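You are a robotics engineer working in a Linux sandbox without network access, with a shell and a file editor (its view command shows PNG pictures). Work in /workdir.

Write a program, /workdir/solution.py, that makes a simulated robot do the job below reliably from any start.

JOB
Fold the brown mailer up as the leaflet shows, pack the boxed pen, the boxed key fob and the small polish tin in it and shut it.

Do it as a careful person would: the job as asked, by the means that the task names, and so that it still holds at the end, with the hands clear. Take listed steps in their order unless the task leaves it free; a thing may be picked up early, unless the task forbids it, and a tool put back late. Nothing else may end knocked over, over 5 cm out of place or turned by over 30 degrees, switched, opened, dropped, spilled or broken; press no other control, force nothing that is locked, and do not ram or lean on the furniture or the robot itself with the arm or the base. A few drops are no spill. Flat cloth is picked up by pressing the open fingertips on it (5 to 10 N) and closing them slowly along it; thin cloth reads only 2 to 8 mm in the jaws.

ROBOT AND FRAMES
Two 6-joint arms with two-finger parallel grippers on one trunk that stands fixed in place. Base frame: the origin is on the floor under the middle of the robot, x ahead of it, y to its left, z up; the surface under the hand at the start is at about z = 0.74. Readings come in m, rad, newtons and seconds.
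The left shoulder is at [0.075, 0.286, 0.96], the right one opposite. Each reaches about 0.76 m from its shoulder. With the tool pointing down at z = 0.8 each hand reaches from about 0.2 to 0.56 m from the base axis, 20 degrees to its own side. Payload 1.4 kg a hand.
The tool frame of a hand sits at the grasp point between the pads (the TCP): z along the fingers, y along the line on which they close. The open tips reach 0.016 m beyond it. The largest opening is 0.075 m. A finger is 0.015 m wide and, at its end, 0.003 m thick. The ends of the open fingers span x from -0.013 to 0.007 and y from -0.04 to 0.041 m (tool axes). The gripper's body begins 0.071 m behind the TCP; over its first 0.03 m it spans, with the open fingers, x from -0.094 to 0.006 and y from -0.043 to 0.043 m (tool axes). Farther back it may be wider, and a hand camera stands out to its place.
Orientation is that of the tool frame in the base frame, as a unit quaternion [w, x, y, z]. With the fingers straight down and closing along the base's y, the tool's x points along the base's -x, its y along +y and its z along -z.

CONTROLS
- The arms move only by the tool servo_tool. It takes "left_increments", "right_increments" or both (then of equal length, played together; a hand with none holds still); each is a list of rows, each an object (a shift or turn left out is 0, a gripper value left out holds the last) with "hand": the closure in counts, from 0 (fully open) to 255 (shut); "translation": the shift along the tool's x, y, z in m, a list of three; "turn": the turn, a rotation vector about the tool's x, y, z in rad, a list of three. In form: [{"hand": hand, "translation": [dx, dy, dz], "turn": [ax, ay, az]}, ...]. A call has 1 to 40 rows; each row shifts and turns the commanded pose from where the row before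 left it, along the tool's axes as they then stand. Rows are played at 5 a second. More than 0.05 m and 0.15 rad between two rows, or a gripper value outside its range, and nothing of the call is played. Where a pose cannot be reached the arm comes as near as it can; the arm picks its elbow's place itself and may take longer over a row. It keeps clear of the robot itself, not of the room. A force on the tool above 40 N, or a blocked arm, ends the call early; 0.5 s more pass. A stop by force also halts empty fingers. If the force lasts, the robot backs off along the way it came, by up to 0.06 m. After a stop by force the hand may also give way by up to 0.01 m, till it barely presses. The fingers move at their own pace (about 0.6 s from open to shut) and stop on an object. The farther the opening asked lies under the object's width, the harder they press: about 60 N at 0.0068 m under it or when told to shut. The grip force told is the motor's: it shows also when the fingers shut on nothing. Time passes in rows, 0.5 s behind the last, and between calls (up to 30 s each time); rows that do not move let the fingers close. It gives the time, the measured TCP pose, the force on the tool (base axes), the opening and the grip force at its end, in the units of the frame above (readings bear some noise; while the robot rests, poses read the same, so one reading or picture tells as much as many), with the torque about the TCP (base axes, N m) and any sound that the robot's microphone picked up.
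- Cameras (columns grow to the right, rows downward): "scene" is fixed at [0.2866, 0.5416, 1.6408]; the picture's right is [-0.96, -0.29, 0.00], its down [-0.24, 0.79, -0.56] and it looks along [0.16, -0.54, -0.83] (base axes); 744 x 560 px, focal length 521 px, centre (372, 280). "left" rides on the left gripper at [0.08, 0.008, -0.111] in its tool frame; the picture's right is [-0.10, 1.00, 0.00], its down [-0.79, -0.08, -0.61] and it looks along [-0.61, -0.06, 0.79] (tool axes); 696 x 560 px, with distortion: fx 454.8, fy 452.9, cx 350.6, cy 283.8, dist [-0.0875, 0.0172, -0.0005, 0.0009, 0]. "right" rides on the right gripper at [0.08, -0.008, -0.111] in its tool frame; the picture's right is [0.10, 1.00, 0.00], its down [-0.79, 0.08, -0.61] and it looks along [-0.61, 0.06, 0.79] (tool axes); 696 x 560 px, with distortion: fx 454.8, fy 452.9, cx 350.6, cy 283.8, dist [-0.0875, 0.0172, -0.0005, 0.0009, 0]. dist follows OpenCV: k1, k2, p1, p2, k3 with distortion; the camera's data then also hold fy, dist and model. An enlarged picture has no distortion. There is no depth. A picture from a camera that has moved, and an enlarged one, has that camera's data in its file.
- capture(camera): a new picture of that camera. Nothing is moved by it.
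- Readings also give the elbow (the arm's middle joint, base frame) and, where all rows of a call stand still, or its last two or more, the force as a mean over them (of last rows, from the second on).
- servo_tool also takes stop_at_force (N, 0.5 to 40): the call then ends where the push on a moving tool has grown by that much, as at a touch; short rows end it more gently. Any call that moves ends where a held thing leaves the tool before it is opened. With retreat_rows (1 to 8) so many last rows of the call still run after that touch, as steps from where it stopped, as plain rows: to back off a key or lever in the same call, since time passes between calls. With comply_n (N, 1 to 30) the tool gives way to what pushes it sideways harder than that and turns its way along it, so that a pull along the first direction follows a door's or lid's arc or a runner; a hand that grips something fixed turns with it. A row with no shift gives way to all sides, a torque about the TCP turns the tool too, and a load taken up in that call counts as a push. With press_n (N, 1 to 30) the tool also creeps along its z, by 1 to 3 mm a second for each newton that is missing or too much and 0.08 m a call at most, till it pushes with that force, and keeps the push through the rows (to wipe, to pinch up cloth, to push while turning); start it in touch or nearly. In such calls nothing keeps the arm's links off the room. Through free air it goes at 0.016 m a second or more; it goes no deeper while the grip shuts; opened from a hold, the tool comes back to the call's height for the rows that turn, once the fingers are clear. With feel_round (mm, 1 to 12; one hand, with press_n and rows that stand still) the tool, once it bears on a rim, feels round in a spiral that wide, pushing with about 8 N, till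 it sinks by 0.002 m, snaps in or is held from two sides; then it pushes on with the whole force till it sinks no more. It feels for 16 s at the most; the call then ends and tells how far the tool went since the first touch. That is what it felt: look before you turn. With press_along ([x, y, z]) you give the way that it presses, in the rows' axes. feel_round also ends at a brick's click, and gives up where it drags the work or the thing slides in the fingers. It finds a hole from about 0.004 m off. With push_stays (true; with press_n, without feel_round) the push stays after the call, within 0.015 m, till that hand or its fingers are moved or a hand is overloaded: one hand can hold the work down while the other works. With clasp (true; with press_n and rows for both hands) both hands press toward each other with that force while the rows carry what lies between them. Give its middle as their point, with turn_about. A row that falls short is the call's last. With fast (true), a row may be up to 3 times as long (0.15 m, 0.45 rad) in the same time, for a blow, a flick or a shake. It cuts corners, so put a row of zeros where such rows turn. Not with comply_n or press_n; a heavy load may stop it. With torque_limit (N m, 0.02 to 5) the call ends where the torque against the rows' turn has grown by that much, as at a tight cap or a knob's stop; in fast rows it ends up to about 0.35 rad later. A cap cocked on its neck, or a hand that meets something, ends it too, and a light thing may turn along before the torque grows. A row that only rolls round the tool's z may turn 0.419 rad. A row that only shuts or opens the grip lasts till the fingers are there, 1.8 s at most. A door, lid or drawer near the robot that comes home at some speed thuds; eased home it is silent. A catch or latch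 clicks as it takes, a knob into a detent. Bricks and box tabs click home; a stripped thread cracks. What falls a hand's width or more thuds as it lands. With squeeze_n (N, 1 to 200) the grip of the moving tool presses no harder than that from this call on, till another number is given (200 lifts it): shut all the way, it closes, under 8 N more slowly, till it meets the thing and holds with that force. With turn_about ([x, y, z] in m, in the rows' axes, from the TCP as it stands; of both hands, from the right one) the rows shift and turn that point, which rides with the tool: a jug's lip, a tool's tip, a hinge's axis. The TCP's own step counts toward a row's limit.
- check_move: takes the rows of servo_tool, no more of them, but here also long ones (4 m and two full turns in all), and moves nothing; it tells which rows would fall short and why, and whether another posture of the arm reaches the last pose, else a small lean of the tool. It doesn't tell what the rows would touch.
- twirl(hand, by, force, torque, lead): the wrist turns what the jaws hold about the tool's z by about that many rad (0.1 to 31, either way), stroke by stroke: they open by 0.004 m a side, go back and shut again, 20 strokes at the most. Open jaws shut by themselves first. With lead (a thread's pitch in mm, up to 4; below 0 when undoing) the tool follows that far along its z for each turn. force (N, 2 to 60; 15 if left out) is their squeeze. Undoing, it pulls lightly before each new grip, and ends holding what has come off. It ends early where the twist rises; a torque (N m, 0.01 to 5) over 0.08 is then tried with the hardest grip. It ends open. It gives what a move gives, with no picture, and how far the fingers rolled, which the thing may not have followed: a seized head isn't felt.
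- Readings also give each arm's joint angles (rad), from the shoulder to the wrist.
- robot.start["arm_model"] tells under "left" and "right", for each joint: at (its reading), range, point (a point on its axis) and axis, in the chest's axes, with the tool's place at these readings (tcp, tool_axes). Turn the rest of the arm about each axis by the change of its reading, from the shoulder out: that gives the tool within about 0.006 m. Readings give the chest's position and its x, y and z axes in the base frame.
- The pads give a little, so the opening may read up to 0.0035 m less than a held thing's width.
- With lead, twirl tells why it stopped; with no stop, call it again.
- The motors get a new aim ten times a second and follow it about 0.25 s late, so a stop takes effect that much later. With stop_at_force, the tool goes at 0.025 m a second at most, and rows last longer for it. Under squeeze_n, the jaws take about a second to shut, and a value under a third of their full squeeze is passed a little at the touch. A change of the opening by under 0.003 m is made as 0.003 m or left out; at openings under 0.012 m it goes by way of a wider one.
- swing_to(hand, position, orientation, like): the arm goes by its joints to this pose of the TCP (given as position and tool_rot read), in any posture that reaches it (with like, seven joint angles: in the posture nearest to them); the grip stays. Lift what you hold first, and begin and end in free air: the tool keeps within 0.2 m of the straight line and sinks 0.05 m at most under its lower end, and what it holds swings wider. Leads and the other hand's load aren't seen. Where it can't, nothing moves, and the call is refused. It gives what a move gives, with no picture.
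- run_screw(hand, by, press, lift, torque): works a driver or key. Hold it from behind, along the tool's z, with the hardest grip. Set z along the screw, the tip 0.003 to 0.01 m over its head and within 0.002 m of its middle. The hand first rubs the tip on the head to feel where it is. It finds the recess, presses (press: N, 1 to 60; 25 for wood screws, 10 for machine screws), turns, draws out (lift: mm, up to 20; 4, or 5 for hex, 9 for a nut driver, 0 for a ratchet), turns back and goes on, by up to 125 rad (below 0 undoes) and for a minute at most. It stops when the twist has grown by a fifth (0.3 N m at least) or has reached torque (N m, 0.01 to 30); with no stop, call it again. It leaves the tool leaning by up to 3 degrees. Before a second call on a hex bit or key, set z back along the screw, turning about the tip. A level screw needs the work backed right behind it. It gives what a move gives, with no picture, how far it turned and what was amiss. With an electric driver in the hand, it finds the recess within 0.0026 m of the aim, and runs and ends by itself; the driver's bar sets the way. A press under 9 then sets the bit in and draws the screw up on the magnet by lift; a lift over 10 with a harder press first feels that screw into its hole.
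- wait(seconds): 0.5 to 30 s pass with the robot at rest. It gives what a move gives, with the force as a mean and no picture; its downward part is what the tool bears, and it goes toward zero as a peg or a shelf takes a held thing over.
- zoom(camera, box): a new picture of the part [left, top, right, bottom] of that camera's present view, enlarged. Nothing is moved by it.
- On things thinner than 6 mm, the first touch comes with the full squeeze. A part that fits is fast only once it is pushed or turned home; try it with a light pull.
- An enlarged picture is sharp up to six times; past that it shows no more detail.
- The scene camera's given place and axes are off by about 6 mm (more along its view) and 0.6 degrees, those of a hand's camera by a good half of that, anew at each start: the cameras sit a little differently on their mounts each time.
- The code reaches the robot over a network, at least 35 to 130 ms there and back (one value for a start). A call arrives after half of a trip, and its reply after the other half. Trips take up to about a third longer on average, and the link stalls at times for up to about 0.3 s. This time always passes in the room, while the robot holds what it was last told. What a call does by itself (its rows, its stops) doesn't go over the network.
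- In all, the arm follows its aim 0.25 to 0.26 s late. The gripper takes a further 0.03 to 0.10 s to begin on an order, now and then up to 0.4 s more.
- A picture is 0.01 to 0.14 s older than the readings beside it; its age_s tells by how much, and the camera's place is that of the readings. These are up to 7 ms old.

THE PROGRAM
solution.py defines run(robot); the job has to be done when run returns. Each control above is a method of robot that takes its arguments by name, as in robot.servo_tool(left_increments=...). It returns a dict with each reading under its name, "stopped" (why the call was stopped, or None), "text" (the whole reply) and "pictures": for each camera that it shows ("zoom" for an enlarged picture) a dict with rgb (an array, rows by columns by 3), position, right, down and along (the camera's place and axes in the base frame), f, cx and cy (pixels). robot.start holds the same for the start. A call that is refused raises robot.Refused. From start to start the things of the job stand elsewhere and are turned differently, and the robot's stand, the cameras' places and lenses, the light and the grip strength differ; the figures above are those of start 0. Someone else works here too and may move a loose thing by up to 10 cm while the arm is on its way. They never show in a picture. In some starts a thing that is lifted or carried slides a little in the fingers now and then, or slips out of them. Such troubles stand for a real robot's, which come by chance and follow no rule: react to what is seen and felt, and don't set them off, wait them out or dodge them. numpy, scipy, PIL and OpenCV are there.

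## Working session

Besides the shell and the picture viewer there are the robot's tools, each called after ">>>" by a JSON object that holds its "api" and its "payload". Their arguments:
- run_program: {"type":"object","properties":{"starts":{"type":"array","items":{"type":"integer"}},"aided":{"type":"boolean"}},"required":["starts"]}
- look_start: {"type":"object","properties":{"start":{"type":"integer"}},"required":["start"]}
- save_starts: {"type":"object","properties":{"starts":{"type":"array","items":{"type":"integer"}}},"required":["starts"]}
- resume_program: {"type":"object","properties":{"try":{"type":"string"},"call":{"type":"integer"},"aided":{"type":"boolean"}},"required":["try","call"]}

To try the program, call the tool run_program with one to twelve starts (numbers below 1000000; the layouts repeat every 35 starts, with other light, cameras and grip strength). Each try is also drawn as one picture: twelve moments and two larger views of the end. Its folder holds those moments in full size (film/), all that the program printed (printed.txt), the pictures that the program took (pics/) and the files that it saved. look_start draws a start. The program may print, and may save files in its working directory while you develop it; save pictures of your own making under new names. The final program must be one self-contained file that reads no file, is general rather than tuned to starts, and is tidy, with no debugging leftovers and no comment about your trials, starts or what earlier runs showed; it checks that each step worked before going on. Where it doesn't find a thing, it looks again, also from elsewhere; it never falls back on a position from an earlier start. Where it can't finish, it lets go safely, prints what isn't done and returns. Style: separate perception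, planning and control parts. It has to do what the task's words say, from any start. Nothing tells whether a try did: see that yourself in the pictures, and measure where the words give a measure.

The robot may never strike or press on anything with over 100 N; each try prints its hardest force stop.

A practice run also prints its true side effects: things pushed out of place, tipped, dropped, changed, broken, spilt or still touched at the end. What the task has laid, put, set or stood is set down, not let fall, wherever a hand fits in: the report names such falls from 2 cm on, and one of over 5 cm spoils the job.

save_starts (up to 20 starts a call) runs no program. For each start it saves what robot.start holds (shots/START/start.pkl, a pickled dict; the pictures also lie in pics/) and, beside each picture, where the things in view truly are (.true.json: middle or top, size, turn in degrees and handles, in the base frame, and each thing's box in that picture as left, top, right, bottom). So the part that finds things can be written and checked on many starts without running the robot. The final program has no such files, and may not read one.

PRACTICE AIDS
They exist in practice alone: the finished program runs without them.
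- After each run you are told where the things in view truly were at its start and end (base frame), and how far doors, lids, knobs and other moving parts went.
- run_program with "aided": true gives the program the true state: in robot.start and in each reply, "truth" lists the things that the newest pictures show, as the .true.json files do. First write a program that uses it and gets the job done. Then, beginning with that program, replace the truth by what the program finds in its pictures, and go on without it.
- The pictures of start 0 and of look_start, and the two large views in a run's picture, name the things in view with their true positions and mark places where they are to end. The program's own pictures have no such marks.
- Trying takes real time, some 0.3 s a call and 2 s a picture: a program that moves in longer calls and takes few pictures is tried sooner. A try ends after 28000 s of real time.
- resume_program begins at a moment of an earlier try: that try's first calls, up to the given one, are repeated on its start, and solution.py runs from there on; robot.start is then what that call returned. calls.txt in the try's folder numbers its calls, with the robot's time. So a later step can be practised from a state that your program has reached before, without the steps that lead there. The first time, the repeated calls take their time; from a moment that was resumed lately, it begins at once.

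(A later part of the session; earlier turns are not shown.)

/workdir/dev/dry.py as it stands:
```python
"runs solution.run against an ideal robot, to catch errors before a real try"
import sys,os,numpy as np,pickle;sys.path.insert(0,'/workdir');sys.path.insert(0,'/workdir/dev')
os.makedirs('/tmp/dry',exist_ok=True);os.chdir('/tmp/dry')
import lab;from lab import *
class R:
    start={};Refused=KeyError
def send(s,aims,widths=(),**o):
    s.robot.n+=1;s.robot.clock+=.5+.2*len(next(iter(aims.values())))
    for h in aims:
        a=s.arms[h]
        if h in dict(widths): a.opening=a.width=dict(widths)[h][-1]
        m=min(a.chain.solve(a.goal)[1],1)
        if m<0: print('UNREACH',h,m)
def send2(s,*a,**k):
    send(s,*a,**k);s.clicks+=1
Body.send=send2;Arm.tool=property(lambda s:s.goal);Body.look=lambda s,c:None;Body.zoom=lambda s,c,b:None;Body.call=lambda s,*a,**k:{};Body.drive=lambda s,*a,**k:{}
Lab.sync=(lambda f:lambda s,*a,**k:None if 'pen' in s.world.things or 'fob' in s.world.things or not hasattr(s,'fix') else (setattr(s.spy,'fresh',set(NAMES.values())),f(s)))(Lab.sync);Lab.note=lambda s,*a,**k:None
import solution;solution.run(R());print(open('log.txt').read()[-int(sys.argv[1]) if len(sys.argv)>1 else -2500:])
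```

```bash
cd /workdir; ls; wc -l src/*.py dev/*.py; cat solution.py; python3 dev/dry.py 2>&1 | tail -20
```

```text
dev
last.sh
old
pics
runs
shots
solution.py
src
start0
    80 src/box.py
   210 src/ctl.py
   224 src/geo.py
   386 src/job.py
   770 src/moves.py
   196 src/plan.py
     3 src/see.py
    18 dev/dry.py
     4 dev/ed.py
    25 dev/feas.py
    66 dev/kin.py
   106 dev/lab.py
    27 dev/layouts.py
    61 dev/model.py
     9 dev/mont.py
    10 dev/top.py
   121 dev/vis.py
  2316 total
import sys; sys.path.insert(0,'/workdir/dev')
from lab import *
@quiet
def run(robot):
    j=restore(robot,'082_start17/ck_tin.pkl');w=j.world;b=j.body
    j.park('right');j.sync('left');w.folds.update({'front wall':89,'back wall':89,'lid':-22})
    m=j.plan(Shut('left',w.but()));j.shut(m);j.save('shut');j.sync('left');j.note('look')
Shut left {'lean': np.float64(-37.5), 'facing': np.int64(1), 'first': np.int64(20), 'upright': np.int64(-10), 'spot': array([0., 0., 0.]), 'liking': np.float64(0.1475)} None
CK shut 720
real 0
```

```bash
cd /workdir; cat src/geo.py src/box.py
```

```text
from contextlib import suppress

import cv2
import numpy as np
from scipy.optimize import least_squares
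from scipy.sparse.csgraph import dijkstra
from scipy.spatial import ConvexHull
from scipy.spatial.transform import Rotation


class Trouble(Exception):
    """A step that cannot be planned or did not work."""


# ======================================================================================================================
# Geometry
# ======================================================================================================================

X, Y, Z = np.eye(3)
DEG = np.pi / 180
TABLE = 0.74
HANDS = ('left', 'right')
SIGN = {'left': 1, 'right': -1}
OTHER = {'left': 'right', 'right': 'left'}


def unit(vector):
    vector = np.asarray(vector, float)
    return vector / np.linalg.norm(vector, axis=-1, keepdims=True)


def rot(axis, angle=1.0):
    """Rotation matrices of the rotation vectors axis * angle."""
    vector = np.asarray(axis, float) * np.asarray(angle, float)[..., None]
    turns = np.linalg.norm(vector, axis=-1)[..., None, None] / np.pi
    skew = np.cross(np.eye(3), vector[..., None, :])
    return np.eye(3) + np.sinc(turns) * skew + 0.5 * np.sinc(turns / 2) ** 2 * (skew @ skew)


def rotvec(matrix):
    return Rotation.from_matrix(matrix).as_rotvec()


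def pose(turn=np.eye(3), place=(0, 0, 0)):
    turn, place = np.asarray(turn, float), np.asarray(place, float)
    result = np.zeros(np.broadcast_shapes(turn.shape[:-2], place.shape[:-1]) + (4, 4))
    result[..., :3, :3], result[..., :3, 3], result[..., 3, 3] = turn, place, 1
    return result


def shift(place):
    return pose(place=place)


def turned(matrix, vector):
    return (matrix[..., :3, :3] @ np.asarray(vector, float)[..., None])[..., 0]


def inv(frame):
    back = np.swapaxes(frame[..., :3, :3], -1, -2)
    return pose(back, -turned(back, frame[..., :3, 3]))


def apply(frame, points):
    return np.asarray(points, float) @ frame[:3, :3].T + frame[:3, 3]


def about(point, axis, angle):
    """Motion that turns about the line through the point."""
    turn = rot(axis, angle)
    return pose(turn, point - turned(turn, point))


def twist(vector):
    return pose(rot(vector[3:6]), vector[:3])


def untwist(frame):
    return np.r_[frame[:3, 3], rotvec(frame[:3, :3])]


def axes(z, x):
    """Orientation with the given z axis and its x axis as near as may be to the given one."""
    z = unit(z)
    y = unit(np.cross(z, x))
    return np.stack(np.broadcast_arrays(np.cross(y, z), y, z), -1)


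def on_table(x, y, yaw):
    return pose(rot(Z, yaw), np.stack(np.broadcast_arrays(x, y, TABLE), -1))


def heading(frame):
    return np.arctan2(frame[..., 1, 0], frame[..., 0, 0])


def gap(first, second):
    """Distance and angle between two poses."""
    step = untwist(inv(first) @ second)
    return np.linalg.norm(step[:3]), np.linalg.norm(step[3:])


def line(start, ends, step=0.01, turn=0.08):
    """Poses in small steps from the start through the ends."""
    path = []
    for end in ends:
        distance, angle = gap(start, end)
        count = max(1, int(np.ceil(max(distance / step, angle / turn))))
        path += [start @ twist(untwist(inv(start) @ end) * (k + 1) / count) for k in range(count)]
        start = end
    return path


def grid(*ranges):
    """All combinations of the values, as one flat array for each range."""
    return [values.ravel() for values in np.meshgrid(*ranges, indexing='ij')]


# ======================================================================================================================
# Model of an arm
# ======================================================================================================================

STRAIGHT = np.array([0, 0, np.pi / 2, 0, np.pi / 2, 0])
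LOWEST = np.array([-2.583, -1.536, 0.035, -1.536, 0.035, -2.059])
HIGHEST = np.array([3.019, 2.059, 3.054, 1.536, 3.107, 2.059])
GAINS = np.array([80, 80, 80, 10, 10, 10])
FLEX = np.array([0, 0.06, 0.06, 0.55, 0.55, 0]) * DEG
OPEN = 0.075
TIP = 0.015
HEEL = np.array([0.006, 0, -0.067])


class Chain:
    """Kinematics of an arm; base and offset hold what calibration found out about it."""

    def __init__(self, hand):
        self.sign = side = SIGN[hand]
        places = [(0.06, 0.9191), (0.08, 0.96), (0.08, 1.224), (0.325, 1.284), (0.399, 1.284), (0.4343, 1.284)]
        self.points = np.array([(x, 0.3 * side, z) for x, z in places])
        self.axes = np.array([-side * Z, Y, Y, Y, side * Z, -side * X])
        self.home = pose(axes(X, -Z), [0.5653, 0.3 * side, 1.24])
        self.base, self.offset = np.eye(4), np.zeros(6)

    def links(self, joints):
        """How each link has moved from the straight posture."""
        steps = about(self.points, self.axes, joints + self.offset - STRAIGHT)
        frames = [self.base]
        for k in range(6):
            frames.append(frames[-1] @ steps[..., k, :, :])
        return np.stack(frames[1:], -3)

    def tool(self, joints):
        return self.links(joints)[..., 5, :, :] @ self.home

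    def joint_lines(self, joints):
        links = self.links(joints)
        return turned(links, self.points) + links[..., :3, 3], turned(links, self.axes)

    def jacobian(self, joints):
        points, directions = self.joint_lines(joints)
        return np.r_[np.cross(directions, self.tool(joints)[:3, 3] - points).T, directions.T]

    def effort(self, joints, force, contact=Z * TIP):
        """Torque on each joint while the hand's point of contact pushes with the force."""
        points, directions = self.joint_lines(joints)
        tip = (self.tool(joints) @ shift(contact))[..., None, :3, 3]
        return np.cross(directions, tip - points) @ force

    def solve(self, tool):
        """Joint angles for tool poses, and by how many rad they are within the arm's range."""
        tool = inv(self.base) @ tool
        wrist = tool[..., :3, 3] - 0.044 * tool[..., :3, 0] - 0.1663 * tool[..., :3, 2] - self.points[0]
        azimuth = np.arctan2(wrist[..., 1], wrist[..., 0])
        local = rot(Z, -azimuth) @ tool[..., :3, :3] @ self.home[:3, :3].T
        yaw = np.arcsin(np.clip(local[..., 1, 0], -1, 1))
        pitch = (np.arctan2(-local[..., 2, 0], local[..., 0, 0]) + 1.5) % (2 * np.pi) - 1.5
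        rest = rot(Z, -yaw) @ rot(Y, -pitch) @ local
        roll = np.arctan2(rest[..., 2, 1], rest[..., 1, 1])
        out = np.hypot(wrist[..., 0], wrist[..., 1]) - 0.02 - 0.074 * np.cos(pitch)
        up = wrist[..., 2] - 0.0409 + 0.074 * np.sin(pitch)
        upper, fore, span = 0.264, np.hypot(0.245, 0.06), np.hypot(out, up)
        bend = np.arccos(np.clip((span ** 2 - upper ** 2 - fore ** 2) / (2 * upper * fore), -1, 1))
        shoulder = np.arctan2(out, up) - np.arctan2(fore * np.sin(bend), upper + fore * np.cos(bend))
        elbow = bend + np.arctan2(0.06, 0.245)
        joints = np.stack([-self.sign * azimuth, shoulder, elbow, pitch - shoulder - elbow + np.pi / 2,
                           np.pi / 2 + self.sign * yaw, -self.sign * roll], -1) - self.offset
        margin = np.minimum(np.minimum(joints - LOWEST, HIGHEST - joints).min(-1), (bend - 0.25) / 2)
        return joints, margin - 10 * np.maximum(span - upper - fore, 0)


def finger_spheres():
    """Spheres that fill a finger, as x, y from the pad, z and radius in the tool's axes."""
    spheres = []
    for z, back, radius in ((0.0135, -0.0065, 0.0015), (0.007, -0.012, 0.002), (-0.001, -0.019, 0.003),
                            (-0.011, -0.028, 0.004), (-0.023, -0.038, 0.006), (-0.036, -0.05, 0.009),
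                            (-0.051, -0.085, 0.012)):
        count = int((0.0065 - back - 2 * radius) / (0.008 + radius)) + 2
        spheres += [(x, radius, z, radius) for x in np.linspace(back + radius, 0.0065 - radius, count)]
    return np.array(spheres)


FINGER = finger_spheres()
PALM = np.array([(x, y, -0.079, 0.019) for x in np.linspace(-0.078, -0.01, 4) for y in (-0.028, 0, 0.028)]
                + [(-0.044, 0, z, 0.034) for z in (-0.11, -0.135, -0.165)]
                + [(x, 0, -0.111, 0.009) for x in (0, 0.02, 0.04, 0.06)] + [(0.083, 0, -0.114, 0.022)])
LIMBS = np.array([(1, 0.08, z, 0.045) for z in (1.1, 1.16, 1.224)]
                 + [(2, x, 1.284, 0.042) for x in np.linspace(0.11, 0.325, 6)]
                 + [(3, 0.36, 1.32, 0.035), (3, 0.399, 1.33, 0.038)])
RADII = np.r_[FINGER[:, 3], FINGER[:, 3], PALM[:, 3], LIMBS[:, 3]]
DEPTHS = np.r_[FINGER[:, 2], FINGER[:, 2], PALM[:, 2], -np.ones(len(LIMBS))]


def hand_spheres(tool, width):
    finger = FINGER[:, :3] + Y * width / 2
    local = np.r_[finger, finger * [1, -1, 1], PALM[:, :3]]
    return local @ np.swapaxes(tool[..., :3, :3], -1, -2) + tool[..., None, :3, 3]


def arm_spheres(chain, joints, width):
    """Centres of the spheres that fill an arm; RADII holds their sizes."""
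    links = chain.links(joints)
    carriers = links[..., LIMBS[:, 0].astype(int), :, :]
    limbs = turned(carriers, np.c_[LIMBS[:, 1], np.full(len(LIMBS), 0.3 * chain.sign), LIMBS[:, 2]])
    return np.concatenate([hand_spheres(links[..., 5, :, :] @ chain.home, width), limbs + carriers[..., :3, 3]], -2)
from geo import *
# ======================================================================================================================
# Model of the mailer. Its frame lies under the middle of the floor panel: x towards the lid, y to the left.
# ======================================================================================================================

CARD = 0.003
HALF_DEPTH, HALF_WIDTH, HEIGHT = 0.0614, 0.1034, 0.0716


class Panel:
    """A panel as it lies in the flat blank, with the crease that joins it to its parent."""

    def __init__(self, parent, hinge, axis, outline):
        self.parent, self.hinge, self.axis = parent, np.r_[hinge, CARD / 2], axis
        outline = np.array(outline, float)
        following = np.roll(outline, -1, 0)
        area = np.sum(outline[:, 0] * following[:, 1] - outline[:, 1] * following[:, 0])
        self.outline = outline if area > 0 else outline[::-1]
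        self.sides = ConvexHull(outline).equations
        self.outward = np.cross(Z, axis)


def make_panels():
    def mirrored(half):
        return half + [(x, -y) for x, y in half[::-1]]

    notch = [(-0.1315 + 0.011 * np.sin(a), 0.011 * np.cos(a)) for a in (1.05, 0.52, 0)]
    corner = [(0.293 + 0.023 * np.sin(a), 0.0644 + 0.023 * np.cos(a)) for a in np.linspace(0, np.pi / 2, 5)]
    ear = [(0.0647, 0.0998), (0.0647, 0.153), (0.0683, 0.1568), (0.114, 0.1568), (0.1273, 0.1323), (0.13, 0.0998)]
    wing = [(0.135, 0.0924), (0.136, 0.1005), (0.14, 0.11), (0.147, 0.1205), (0.156, 0.1312), (0.183, 0.1535),
            (0.2223, 0.1535), (0.2443, 0.0924)]
    outer = [(-0.0625, 0.1034), (-0.0625, 0.1742), (0.0625, 0.1742), (0.0625, 0.1034)]
    top = [(-0.0585, 0.1742), (-0.0585, 0.181), (0.0585, 0.181), (0.0585, 0.1742)]
    inner = [(-0.0585, 0.181), (-0.0553, 0.249), (0.0553, 0.249), (0.0585, 0.181)]
    panels = {
        'floor': Panel(None, (0, 0), Y, mirrored([(-0.0614, 0.1034), (0.0614, 0.1034)])),
        'front wall': Panel('floor', (-0.0614, 0), Y,
                            mirrored(notch + [(-0.1315, 0.0998), (-0.0614, 0.0998)]) + [(-0.1205, 0)]),
        'back wall': Panel('floor', (0.0614, 0), -Y, mirrored([(0.0614, 0.0998), (0.1327, 0.0998)])),
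        'lid': Panel('back wall', (0.1327, 0), -Y, mirrored([(0.1327, 0.0924), (0.2513, 0.0924)])),
        'tuck flap': Panel('lid', (0.2513, 0), -Y, mirrored([(0.2513, 0.0874)] + corner))}
    for side in HANDS:
        for name, parent, outline in (('front ear', 'front wall', np.array(ear) * [-1, 1]),
                                      ('back ear', 'back wall', ear), ('lid wing', 'lid', wing),
                                      ('outer wall', 'floor', outer), ('wall top', f'{side} outer wall', top),
                                      ('inner wall', f'{side} wall top', inner)):
            outline = np.array(outline) * [1, SIGN[side]]
            panels[f'{side} {name}'] = Panel(parent, (0, outline[0, 1]), SIGN[side] * X, outline)
    return panels


PANELS = make_panels()
FLAT = {name: 0.0 for name in PANELS}


def panel_frames(folds):
    """How each panel has moved from the flat blank, for fold angles in degrees."""
    frames = {None: np.eye(4)}
    for name, panel in PANELS.items():
        frames[name] = frames[panel.parent] @ about(panel.hinge, panel.axis, folds[name] * DEG)
    del frames[None]
    return frames


def carried(name):
    """The panel and all that hang on it."""
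    return [name] + [each for child, panel in PANELS.items() if panel.parent == name for each in carried(child)]


ITEMS = {'pen': (0.034, 0.14), 'fob': (0.036, 0.07), 'tin': (0.048, 0.048)}
ITEM_HEIGHT, BOARD = 0.016, (0.13, 0.25, 0.018)


def outline_of_item(name, count=24):
    """Points round the bottom of an item; its length lies along y."""
    angles = np.arange(count) * 2 * np.pi / count
    points = np.c_[np.cos(angles), np.sin(angles), np.zeros(count)]
    if name != 'tin':
        points /= np.abs(points).max(1, keepdims=True)
    return points * np.r_[ITEMS[name], 0] / 2
```

>>> {"api": "resume_program", "payload": {"try": "runs/082_start17", "call": 704, "aided": true}}

```text
start 17: the program ran to its end; ended at 1215 s after 39 calls; force stops 0; side effects: none; picture: runs/083_start17/film.png
truly, at the start (base frame, m): brown mailer middle [0.341, 0.09, 0.741], turned -69.0 degrees; boxed pen middle [0.413, -0.265, 0.766], turned -139.0 degrees; brown mailer inside top [0.345, 0.092, 0.743], turned -69.0 degrees; boxed key fob middle [0.37, -0.329, 0.766], turned -139.0 degrees; small polish tin middle [0.29, -0.226, 0.766], turned -139.0 degrees; brown mailer front wall middle [0.251, 0.055, 0.741], turned to 0.0 degrees (shut 90.0, open 0.0); order board middle [0.365, -0.267, 0.749], turned -139.0 degrees; brown mailer right front ear middle [0.299, -0.064, 0.741], turned to -0.0 degrees (shut 90.0, open 0.0); brown mailer right outer wall middle [0.392, -0.039, 0.741], turned to 0.0 degrees (shut 90.0, open 0.0); brown mailer left front ear middle [0.206, 0.174, 0.741], turned to -0.0 degrees (shut 90.0, open 0.0); brown mailer right inner wall middle [0.42, -0.111, 0.741], turned to 0.0 degrees (shut 90.0, open 0.0); brown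 mailer right wall top middle [0.406, -0.076, 0.741], turned to 0.0 degrees (shut 90.0, open 0.0); brown mailer back wall middle [0.432, 0.125, 0.741], turned to -0.0 degrees (shut 90.0, open 0.0); brown mailer left outer wall middle [0.291, 0.219, 0.741], turned to 0.0 degrees (shut 90.0, open 0.0); brown mailer right back ear middle [0.477, 0.006, 0.741], turned to 0.0 degrees (shut 90.0, open 0.0); brown mailer left wall top middle [0.276, 0.256, 0.741], turned to 0.0 degrees (shut 90.0, open 0.0)
truly, at the end (base frame, m): brown mailer middle [0.471, 0.148, 0.741], turned -84.0 degrees; boxed key fob middle [0.457, 0.1, 0.751], turned 6.0 degrees; small polish tin middle [0.447, 0.185, 0.751], turned 155.0 degrees; brown mailer tuck flap middle [0.407, 0.141, 0.875], turned to 57.7 degrees (shut 90.0, open 0.0); brown mailer lid middle [0.483, 0.15, 0.849], turned to 51.1 degrees (shut 90.0, open 0.0); brown mailer left lid wing middle [0.457, 0.237, 0.829], turned to 96.1 degrees (shut 90.0, open 0.0); brown mailer left wall top middle [0.46, 0.248, 0.813], turned to 81.6 degrees (shut 90.0, open 0.0); brown mailer front wall middle [0.41, 0.142, 0.777], turned to 90.8 degrees (shut 90.0, open 0.0); brown mailer left outer wall middle [0.46, 0.251, 0.777], turned to 89.7 degrees (shut 90.0, open 0.0); brown mailer back wall middle [0.531, 0.155, 0.777], turned to 91.1 degrees (shut 90.0, open 0.0); order board middle [0.365, -0.267, 0.749], turned -139.0 degrees; mailer leaflet middle [0.795, 0.172, 0.873], turned -90.0 degrees
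truly, parts that move: brown mailer front wall turns from 90 (shut) to 0 (open) degrees: 0 at the start, 0 to 91.1 on the way, 90.8 at the end; brown mailer right front ear turns from 90 (shut) to 0 (open) degrees: -0 at the start, -0 to 89.6 on the way, 89.6 at the end; brown mailer right outer wall turns from 90 (shut) to 0 (open) degrees: 0 at the start, 0 to 90 on the way, 89.6 at the end; brown mailer left front ear turns from 90 (shut) to 0 (open) degrees: -0 at the start, -0 to 89.6 on the way, 89.6 at the end; brown mailer right inner wall turns from 90 (shut) to 0 (open) degrees: 0 at the start, 0 to 90.9 on the way, 90.9 at the end; brown mailer right wall top turns from 90 (shut) to 0 (open) degrees: 0 at the start, 0 to 89.7 on the way, 88.5 at the end; brown mailer back wall turns from 90 (shut) to 0 (open) degrees: -0 at the start, -0 to 91.1 on the way, 91.1 at the end; brown mailer left outer wall turns from 90 (shut) to 0 (open) degrees: 0 at the start, 0 to 90.3 on the way, 89.7 at the end
```

```bash
cd /workdir; cat src/plan.py src/ctl.py
```

```text
from box import *
# ======================================================================================================================
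# Planning: what is in the way, and ways round it
# ======================================================================================================================

STAND_FRONT, STAND_TOP = 0.176, 0.87
GOOD_ENOUGH = 0.25


class Slab:
    """A convex outline in the xy plane of a frame, from z = 0 up to a height."""

    def __init__(self, frame, sides, height):
        self.frame, self.sides, self.height = frame, sides, height

    @classmethod
    def block(cls, frame, length, width, height):
        sides = np.array([(1, 0, -length / 2), (-1, 0, -length / 2), (0, 1, -width / 2), (0, -1, -width / 2)])
        return cls(frame, sides, height)

    @classmethod
    def item(cls, name, frame):
        return cls(frame, ConvexHull(outline_of_item(name, 16 if name == 'tin' else 8)[:, :2]).equations, ITEM_HEIGHT)

    def distance(self, points):
        back = inv(self.frame)
        planes = np.r_[self.sides[:, :2] @ back[:2] + np.outer(self.sides[:, 2], [0, 0, 0, 1]), back[2:3]]
        values = planes[:, :3].astype(points.dtype) @ points.reshape(-1, 3).T + planes[:, 3:].astype(points.dtype)
        beside, above = values[:-1].max(0), np.abs(values[-1] - self.height / 2) - self.height / 2
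        outside = np.hypot(np.maximum(beside, 0), np.maximum(above, 0))
        return (outside + np.minimum(np.maximum(beside, above), 0)).reshape(points.shape[:-1])


STAND = Slab.block(pose(place=[STAND_FRONT - 0.3, 0, 0]), 0.6, 2, STAND_TOP)


class World:
    """What is known about the room: the arms' kinematics, the mailer, and the other things on the table."""

    def __init__(self):
        self.chains = {hand: Chain(hand) for hand in HANDS}
        self.place, self.folds, self.things = None, dict(FLAT), {}

    def but(self, place=None, folds=(), things=()):
        """The same world with the mailer elsewhere or folded otherwise, or with more things."""
        other = World.__new__(World)
        other.chains, other.things = self.chains, {**self.things, **dict(things)}
        other.place, other.folds = self.place if place is None else place, {**self.folds, **dict(folds)}
        return other

    def without(self, name):
        other = self.but()
        other.things.pop(name, None)
        return other

    def emptied(self):
        other = self.but()
        other.place, other.things = None, {}
        return other

    def packed(self):
        """The items that lie in the mailer."""
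        middles = {name: apply(inv(self.place), slab.frame[:3, 3]) for name, slab in self.things.items() if name in ITEMS}
        return [name for name, middle in middles.items() if np.all(np.abs(middle) < [HALF_DEPTH, HALF_WIDTH, 0.04])]

    def frames(self):
        return {name: self.place @ frame for name, frame in panel_frames(self.folds).items()}

    def crease(self, name):
        """A point on a panel's crease and the axis about which it folds, in the base frame."""
        frame = self.frames()[name]
        return apply(frame, PANELS[name].hinge), turned(frame, PANELS[name].axis)

    def slabs(self):
        frames = {} if self.place is None else self.frames()
        return {**self.things, **{name: Slab(frame, PANELS[name].sides, CARD) for name, frame in frames.items()}}

    def clearance(self, spheres, touch=(), reach=0.02):
        """Least distance of arms from the room; the fingers may touch the named things as far up as reach."""
        spheres = spheres.astype(np.float32)
        spared = np.where(DEPTHS > TIP - reach, 1, 0).astype(np.float32)
        nearest = spheres[..., 2] - TABLE + (spared if 'table' in touch else 0)
        nearest = np.minimum(nearest, STAND.distance(spheres) + (DEPTHS < -0.5))
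        for name, slab in self.slabs().items():
            nearest = np.minimum(nearest, slab.distance(spheres) + (spared if name in touch else 0))
        return (nearest - RADII).min(-1)


def apart(spheres, others):
    """Least distance of arms from the postures of the other arm, less an allowance for their bulk."""
    bulky = (RADII > 0.005) | (DEPTHS > 0.013)
    ours, theirs = spheres[..., bulky, :].astype(np.float32), others[..., bulky, :].reshape(-1, 3).astype(np.float32)
    squares = (ours ** 2).sum(-1)[..., None] + (theirs ** 2).sum(-1) - 2 * ours @ theirs.T
    sizes = np.resize(RADII[bulky], len(theirs)).astype(np.float32)
    return ((np.sqrt(np.maximum(squares, 0)) - sizes).min(-1) - RADII[bulky]).min(-1) - 0.012


def merit(clearance, margin=np.inf):
    return np.minimum(np.tanh(clearance / 0.014), np.tanh(margin / 0.2))


class Station:
    """One moment of a move, for all its candidates: tool poses, opening, the world then, and what may be touched."""

    def __init__(self, tools, width, world, *contact):
        self.tools, self.width, self.world, self.contact = tools, width, world, contact

    def spheres(self, hand, which):
        chain = self.world.chains[hand]
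        return arm_spheres(chain, chain.solve(self.tools[which])[0], self.width)


def rate(hand, stations, others=None):
    """Merit of each candidate, from 1 for roomy down to 0 and less for impossible."""
    merits = np.ones(len(stations[0].tools))
    for station in stations:
        merits = np.minimum(merits, merit(np.inf, station.world.chains[hand].solve(station.tools)[1]))
    for station in stations if len(merits) else ():
        alive, dead = np.split(np.argsort(-merits), [max(np.sum(merits > 0.1), 200)])
        spheres = station.spheres(hand, alive)
        room = station.world.clearance(spheres, *station.contact)
        room = room if others is None else np.minimum(room, apart(spheres, others))
        merits[alive], merits[dead] = np.minimum(merits[alive], merit(room)), -1
    return merits


def orientations(steepest=75, step=15, rolls=12):
    """Tool orientations spread over all that lean no farther than so many degrees from straight down."""
    directions = [-Z]
    for lean in np.arange(step, steepest + 1, step) * DEG:
        count = int(round(360 * np.sin(lean) / step))
        directions += [rot(Z, 2 * np.pi * k / count) @ rot(Y, lean) @ -Z for k in range(count)]
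    return (axes(directions, unit([-1, 0.01, 0.3]))[:, None] @ rot(Z, np.arange(rolls) * 2 * np.pi / rolls)).reshape(-1, 3, 3)


def route(world, hand, start, goal, width, others, cargo=()):
    """Joint angles in small steps along a free way between two postures; cargo holds points of a carried item."""
    chain, rng = world.chains[hand], np.random.default_rng(0)

    def room(joints):
        spheres = arm_spheres(chain, joints, width)
        least = np.minimum(world.clearance(spheres), apart(spheres, others))
        if len(cargo):
            points = (chain.tool(joints)[:, None] @ shift(cargo))[..., :3, 3]
            least = np.min([least] + [slab.distance(points).min(1) for slab in world.slabs().values()], 0)
        return least

    def steps(first, last):
        count = max(np.abs(last - first).max() / 0.05, gap(chain.tool(first), chain.tool(last))[0] / 0.012)
        return np.linspace(first, last, int(count) + 2)[1:]

    ends = np.array([start, goal])
    end_room, end_spheres = room(ends) - 0.002, arm_spheres(chain, ends, width)

    def is_free(first, last):
        joints = steps(first, last)
        travel = np.linalg.norm(arm_spheres(chain, joints, width)[:, None] - end_spheres, axis=-1).max(-1)
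        return np.all(room(joints) > np.minimum((end_room + 0.12 * travel).min(-1), 0.025))

    tools = chain.tool(ends)
    backed = np.concatenate([shift(Z * up) @ tools @ shift(-Z * back) @ pose(rot(Y, lean))
                             for up in (0, 0.05, 0.12, 0.2) for back in (0, 0.04, 0.09) for lean in (0, 0.4, -0.4)])
    backed, margins = chain.solve(backed)
    mixed = start + (goal - start) * rng.uniform(0, 1, (400, 1)) + rng.normal(0, 0.35, (400, 6)) - [0, 0.25, 0, 0, 0, 0]
    nodes = np.r_[backed[margins > 0.05], np.clip(mixed, LOWEST + 0.15, HIGHEST - 0.15)]
    nodes = np.r_[ends, nodes[(room(nodes) > 0.025) & (chain.solve(chain.tool(nodes))[1] > 0.05)][:220]]
    costs = np.linalg.norm((nodes[:, None] - nodes) * [1.5, 1.5, 1.2, 0.7, 0.7, 0.4], axis=-1) + 0.15
    checked = set()
    for _ in range(700):
        lengths, previous = dijkstra(costs, indices=0, return_predecessors=True)
        if np.isinf(lengths[1]):
            break
        way = [1]
        while way[0] != 0:
            way.insert(0, previous[way[0]])
        legs = list(zip(way, way[1:]))
        blocked = next((leg for leg in legs if leg not in checked and not is_free(*nodes[list(leg)])), None)
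        if blocked is None:
            return [steps(nodes[first], nodes[last]) for first, last in legs]
        checked.update(legs[:legs.index(blocked)])
        costs[blocked] = costs[blocked[::-1]] = 0
        costs[blocked[0]] *= 1 + 0.03 * (blocked[0] > 1)
        costs[:, blocked[1]] *= 1 + 0.03 * (blocked[1] > 1)
    raise Trouble(f'no free way for the {hand} arm')


def outline_of(world):
    """Corners of all panels in the base frame."""
    return np.concatenate([apply(frame, np.c_[PANELS[name].outline, np.zeros(len(PANELS[name].outline))])
                           for name, frame in world.frames().items()])


def backdrop(world):
    """The leaflet leans on its stand behind the blank: a sloping wall from the blank's far end on."""
    foot = [outline_of(world)[:, 0].max() + 0.025, 0, TABLE]
    return Slab.block(pose(rot(Y, -55 * DEG), foot) @ shift([0.15, 0, -0.1]), 0.3, 2, 0.1)
from moves import *
from see import *
# ======================================================================================================================
# Control of the arms
# ======================================================================================================================

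LINK_MASSES = ((1, 0.9, 0.08, 1.09), (2, 0.8, 0.2, 1.27), (3, 0.47, 0.38, 1.3), (4, 0.4, 0.42, 1.284),
               (5, 0.7, 0.48, 1.28))
PLAY = np.array([0.15, 0.11, 0.05, 0.04, 0.13, 0.14]) * DEG
DROOP = np.array([0, 0.003, 0.003, 0, 0, 0])


class Arm:
    """Turns true tool poses into commands for soft joints with friction, and readings into true tool poses."""
    contact = Z * TIP

    def __init__(self, hand, chain, reply):
        self.hand, self.chain, self.nominal = hand, chain, Chain(hand)
        self.mount, self.load, self.opening = camera_mount(hand), np.zeros(3), OPEN
        self.lead, self.slack = np.zeros(6), np.zeros(6)
        self.motors = np.delete(reply[f'{hand}_joint angles'], 2)
        self.read(reply)
        self.command, self.goal = self.reading, self.tool

    def read(self, reply):
        w, x, y, z = reply[f'{self.hand}_tool_rot']
        self.reading = pose(Rotation.from_quat([x, y, z, w]).as_matrix(), reply[f'{self.hand}_position'])
        self.width = reply[f'{self.hand}_width']
        motors = np.delete(reply[f'{self.hand}_joint angles'], 2)
        tool, weights = self.nominal.tool(motors), np.repeat([4, 0.8], 3)
        error = np.r_[self.reading[:3, 3] - tool[:3, 3], rotvec(self.reading[:3, :3] @ tool[:3, :3].T)]
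        jacobian = self.nominal.jacobian(motors) * weights[:, None]
        motors = motors + np.linalg.solve(jacobian.T @ jacobian + np.eye(6), jacobian.T @ (error * weights))
        moved = motors - self.motors
        self.slack = np.clip(self.slack + np.where(np.abs(moved) > 0.0015, moved / PLAY, 0), -1, 1)
        self.motors = motors

    def relax(self):
        """Take the present pose for the goal, with no load."""
        self.load, self.lead = np.zeros(3), np.zeros(6)
        self.goal = self.tool

    def weight(self, joints):
        """Torque of the arm's own weight on each joint."""
        links, (points, directions) = self.nominal.links(joints), self.nominal.joint_lines(joints)
        torque = np.zeros(6)
        for k, mass, x, z in LINK_MASSES:
            levers = apply(links[k], [x, 0.3 * self.chain.sign, z]) - points[:k + 1]
            torque[:k + 1] -= 9.81 * mass * np.cross(directions[:k + 1], levers)[:, 2]
        return torque

    def friction(self, joints):
        """How far each joint's aim has to lead it before it moves."""
        return np.array([7, 2.3 * abs(self.weight(joints)[1]), 19, 14, 15, 15]) * 1e-3

    def effort(self, force, joints=None):
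        return self.chain.effort(self.motors if joints is None else joints, force, self.contact)

    @property
    def joints(self):
        return self.motors + FLEX * (self.weight(self.motors) - self.effort(self.load)) - PLAY * self.slack

    @property
    def tool(self):
        return self.chain.tool(self.joints)

    def spheres(self):
        return arm_spheres(self.chain, self.chain.solve(self.goal)[0], self.opening)

    def aims(self, path, forces):
        """Aims for the motors that take the tool along the path while it pushes with the forces."""
        aims, previous = [], self.chain.solve(self.goal)[0]
        for joints, force in zip(self.chain.solve(np.array(path))[0], forces):
            self.lead, previous = np.clip(self.lead + (joints - previous) / 0.002, -1, 1), joints
            aims.append(joints + self.lead * (self.friction(joints) + PLAY) - FLEX * self.weight(joints) - DROOP
                        + self.effort(force, joints) * (1 / GAINS + FLEX))
        self.goal, self.load = path[-1], np.array(forces[-1], float)
        return aims

    def felt(self):
        """The force with which the fingertips push, from how far the moving joints trail their aims."""
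        friction = self.friction(self.motors)
        trailing = self.nominal.solve(self.command)[0] + DROOP - self.motors - self.slack * friction
        yielding = self.effort(np.eye(3)) / GAINS[:, None]
        return np.linalg.lstsq(yielding / friction[:, None], trailing / friction, rcond=None)[0]

    def give(self, direction):
        """How far the fingertips yield along the direction for each newton."""
        return self.effort(direction) ** 2 @ (1 / GAINS + FLEX)

    def nudge(self):
        """An aim that takes each joint the rest of its way to the goal."""
        aim, friction = self.nominal.solve(self.command)[0], self.friction(self.motors)
        error = self.chain.solve(self.goal)[0] - self.joints
        way, off = np.sign(error), np.abs(error) > np.repeat([0.0015, 0.004], 3)
        still = self.motors + self.effort(self.load) / GAINS
        self.lead = np.where(off, way, self.lead)
        return np.where(off, still + way * np.maximum((aim - still) * way, 0.85 * friction) + 0.8 * error, aim)


class Body:
    """Both arms and the cameras."""

    def __init__(self, robot, world):
        self.robot, self.world = robot, world
        self.arms = {hand: Arm(hand, world.chains[hand], robot.start) for hand in HANDS}
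        self.clicks = 0

    def call(self, name, **arguments):
        try:
            return getattr(self.robot, name)(**arguments)
        except self.robot.Refused as refusal:
            raise Trouble(f'{name} was refused: {refusal}') from refusal

    def drive(self, name, **arguments):
        reply = self.call(name, **arguments)
        for arm in self.arms.values():
            arm.read(reply)
        self.clicks += str(reply.get('heard', '')).count('click')
        return reply

    def send(self, aims, widths=(), again=True, **options):
        """Play lists of motor aims and of openings, all equally long, by hand."""
        widths, steps = dict(widths), {hand: [] for hand in aims}
        previous = {hand: self.arms[hand].nominal.solve(self.arms[hand].command)[0] for hand in aims}
        for k in range(len(next(iter(aims.values())))):
            aim = {hand: np.clip(aims[hand][k], LOWEST + 0.005, HIGHEST - 0.005) for hand in aims}
            for parts in range(1, 40):
                tools = {hand: self.arms[hand].nominal.tool(np.linspace(previous[hand], aim[hand], parts + 1))
                         for hand in aims}
                if all(np.all(np.less(gap(*pair), (0.048, 0.145))) for way in tools.values() for pair in zip(way, way[1:])):
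                    break
            for hand in aims:
                steps[hand] += [(tool, widths[hand][k] if hand in widths else None) for tool in tools[hand][1:]]
            previous = aim
        for first in range(0, len(next(iter(steps.values()))), 40):
            rows = {f'{hand}_increments': [self.row(self.arms[hand], *step) for step in steps[hand][first:first + 40]]
                    for hand in aims}
            reply = self.drive('servo_tool', **rows, **options)
            short = [f'{key}: {value}' for key, value in reply.items() if 'out of reach' in key]
            if reply['stopped'] or short:
                wanted = {hand: [self.arms[hand].nominal.solve(self.arms[hand].command)[0]] for hand in aims}
                near = all(gap(self.arms[hand].command, self.arms[hand].reading)[0] < 0.05 for hand in aims)
                for hand in aims:
                    self.regain(hand)
                if again and near and not reply['stopped']:
                    self.send(wanted, again=False)
                    continue
                for hand in aims:
                    self.arms[hand].relax()
                raise Trouble(reply['stopped'] or short[0])

    @staticmethod
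    def row(arm, tool, width):
        step, arm.command = untwist(inv(arm.command) @ tool), tool
        row = {'translation': step[:3].tolist(), 'turn': step[3:].tolist()}
        if width is not None:
            row['hand'], arm.opening = int(round(255 * (1 - width / OPEN))), width
        return row

    def regain(self, hand):
        """After a call that ended early or fell short, make the commanded pose a known one again."""
        arm = self.arms[hand]
        arm.command = arm.reading
        x, y, z, w = Rotation.from_matrix(arm.command[:3, :3]).as_quat()
        with suppress(Trouble):
            self.drive('swing_to', hand=hand, position=arm.command[:3, 3].tolist(), orientation=[w, x, y, z])

    def follow(self, hand, path, force=(0, 0, 0), width=None, **options):
        """Move through the poses, one a row; force and width are one value or one for each pose."""
        aims = self.arms[hand].aims(path, np.broadcast_to(force, (len(path), 3)))
        self.send({hand: aims}, {} if width is None else {hand: np.broadcast_to(width, len(path))}, **options)

    def go(self, hand, *tools, step=0.01, **options):
        self.follow(hand, line(self.arms[hand].goal, tools, step), **options)

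    def bear(self, hand, force):
        """Change the tool's push gradually."""
        arm = self.arms[hand]
        self.follow(hand, [arm.goal] * 3, np.linspace(arm.load, force, 4)[1:])

    def grip(self, hand, width, **options):
        arm = self.arms[hand]
        self.follow(hand, [arm.goal] * 4, arm.load, width, **options)

    def pinch(self, hand, squeeze, rows=6):
        """Shut the fingers with that force."""
        arm = self.arms[hand]
        self.follow(hand, [arm.goal] * rows, arm.load, 0, squeeze_n=squeeze)
        arm.opening = arm.width

    def settle(self, hand, tolerance=0.0015, tries=3):
        arm = self.arms[hand]
        for _ in range(tries):
            if gap(arm.tool @ shift(Z * TIP), arm.goal @ shift(Z * TIP))[0] > tolerance:
                self.send({hand: [arm.nudge()]})

    def travel(self, hand, tool, width=None, cargo=()):
        """Go to a pose through free air."""
        arm, others = self.arms[hand], self.arms[OTHER[hand]].spheres()
        start, goal = arm.chain.solve(np.array([arm.goal, tool]))[0]
        legs = route(self.world, hand, start, goal, max(width or 0, arm.opening), others, cargo)
        joints = np.concatenate([np.r_[leg[:-2:2], leg[-2:]] for leg in legs])
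        self.follow(hand, list(arm.chain.tool(joints)), width=width)

    def look(self, camera):
        return View(self.call('capture', camera=camera)['pictures'][camera])

    def zoom(self, camera, box):
        return View(self.call('zoom', camera=camera, box=[int(edge) for edge in box])['pictures']['zoom'])
```

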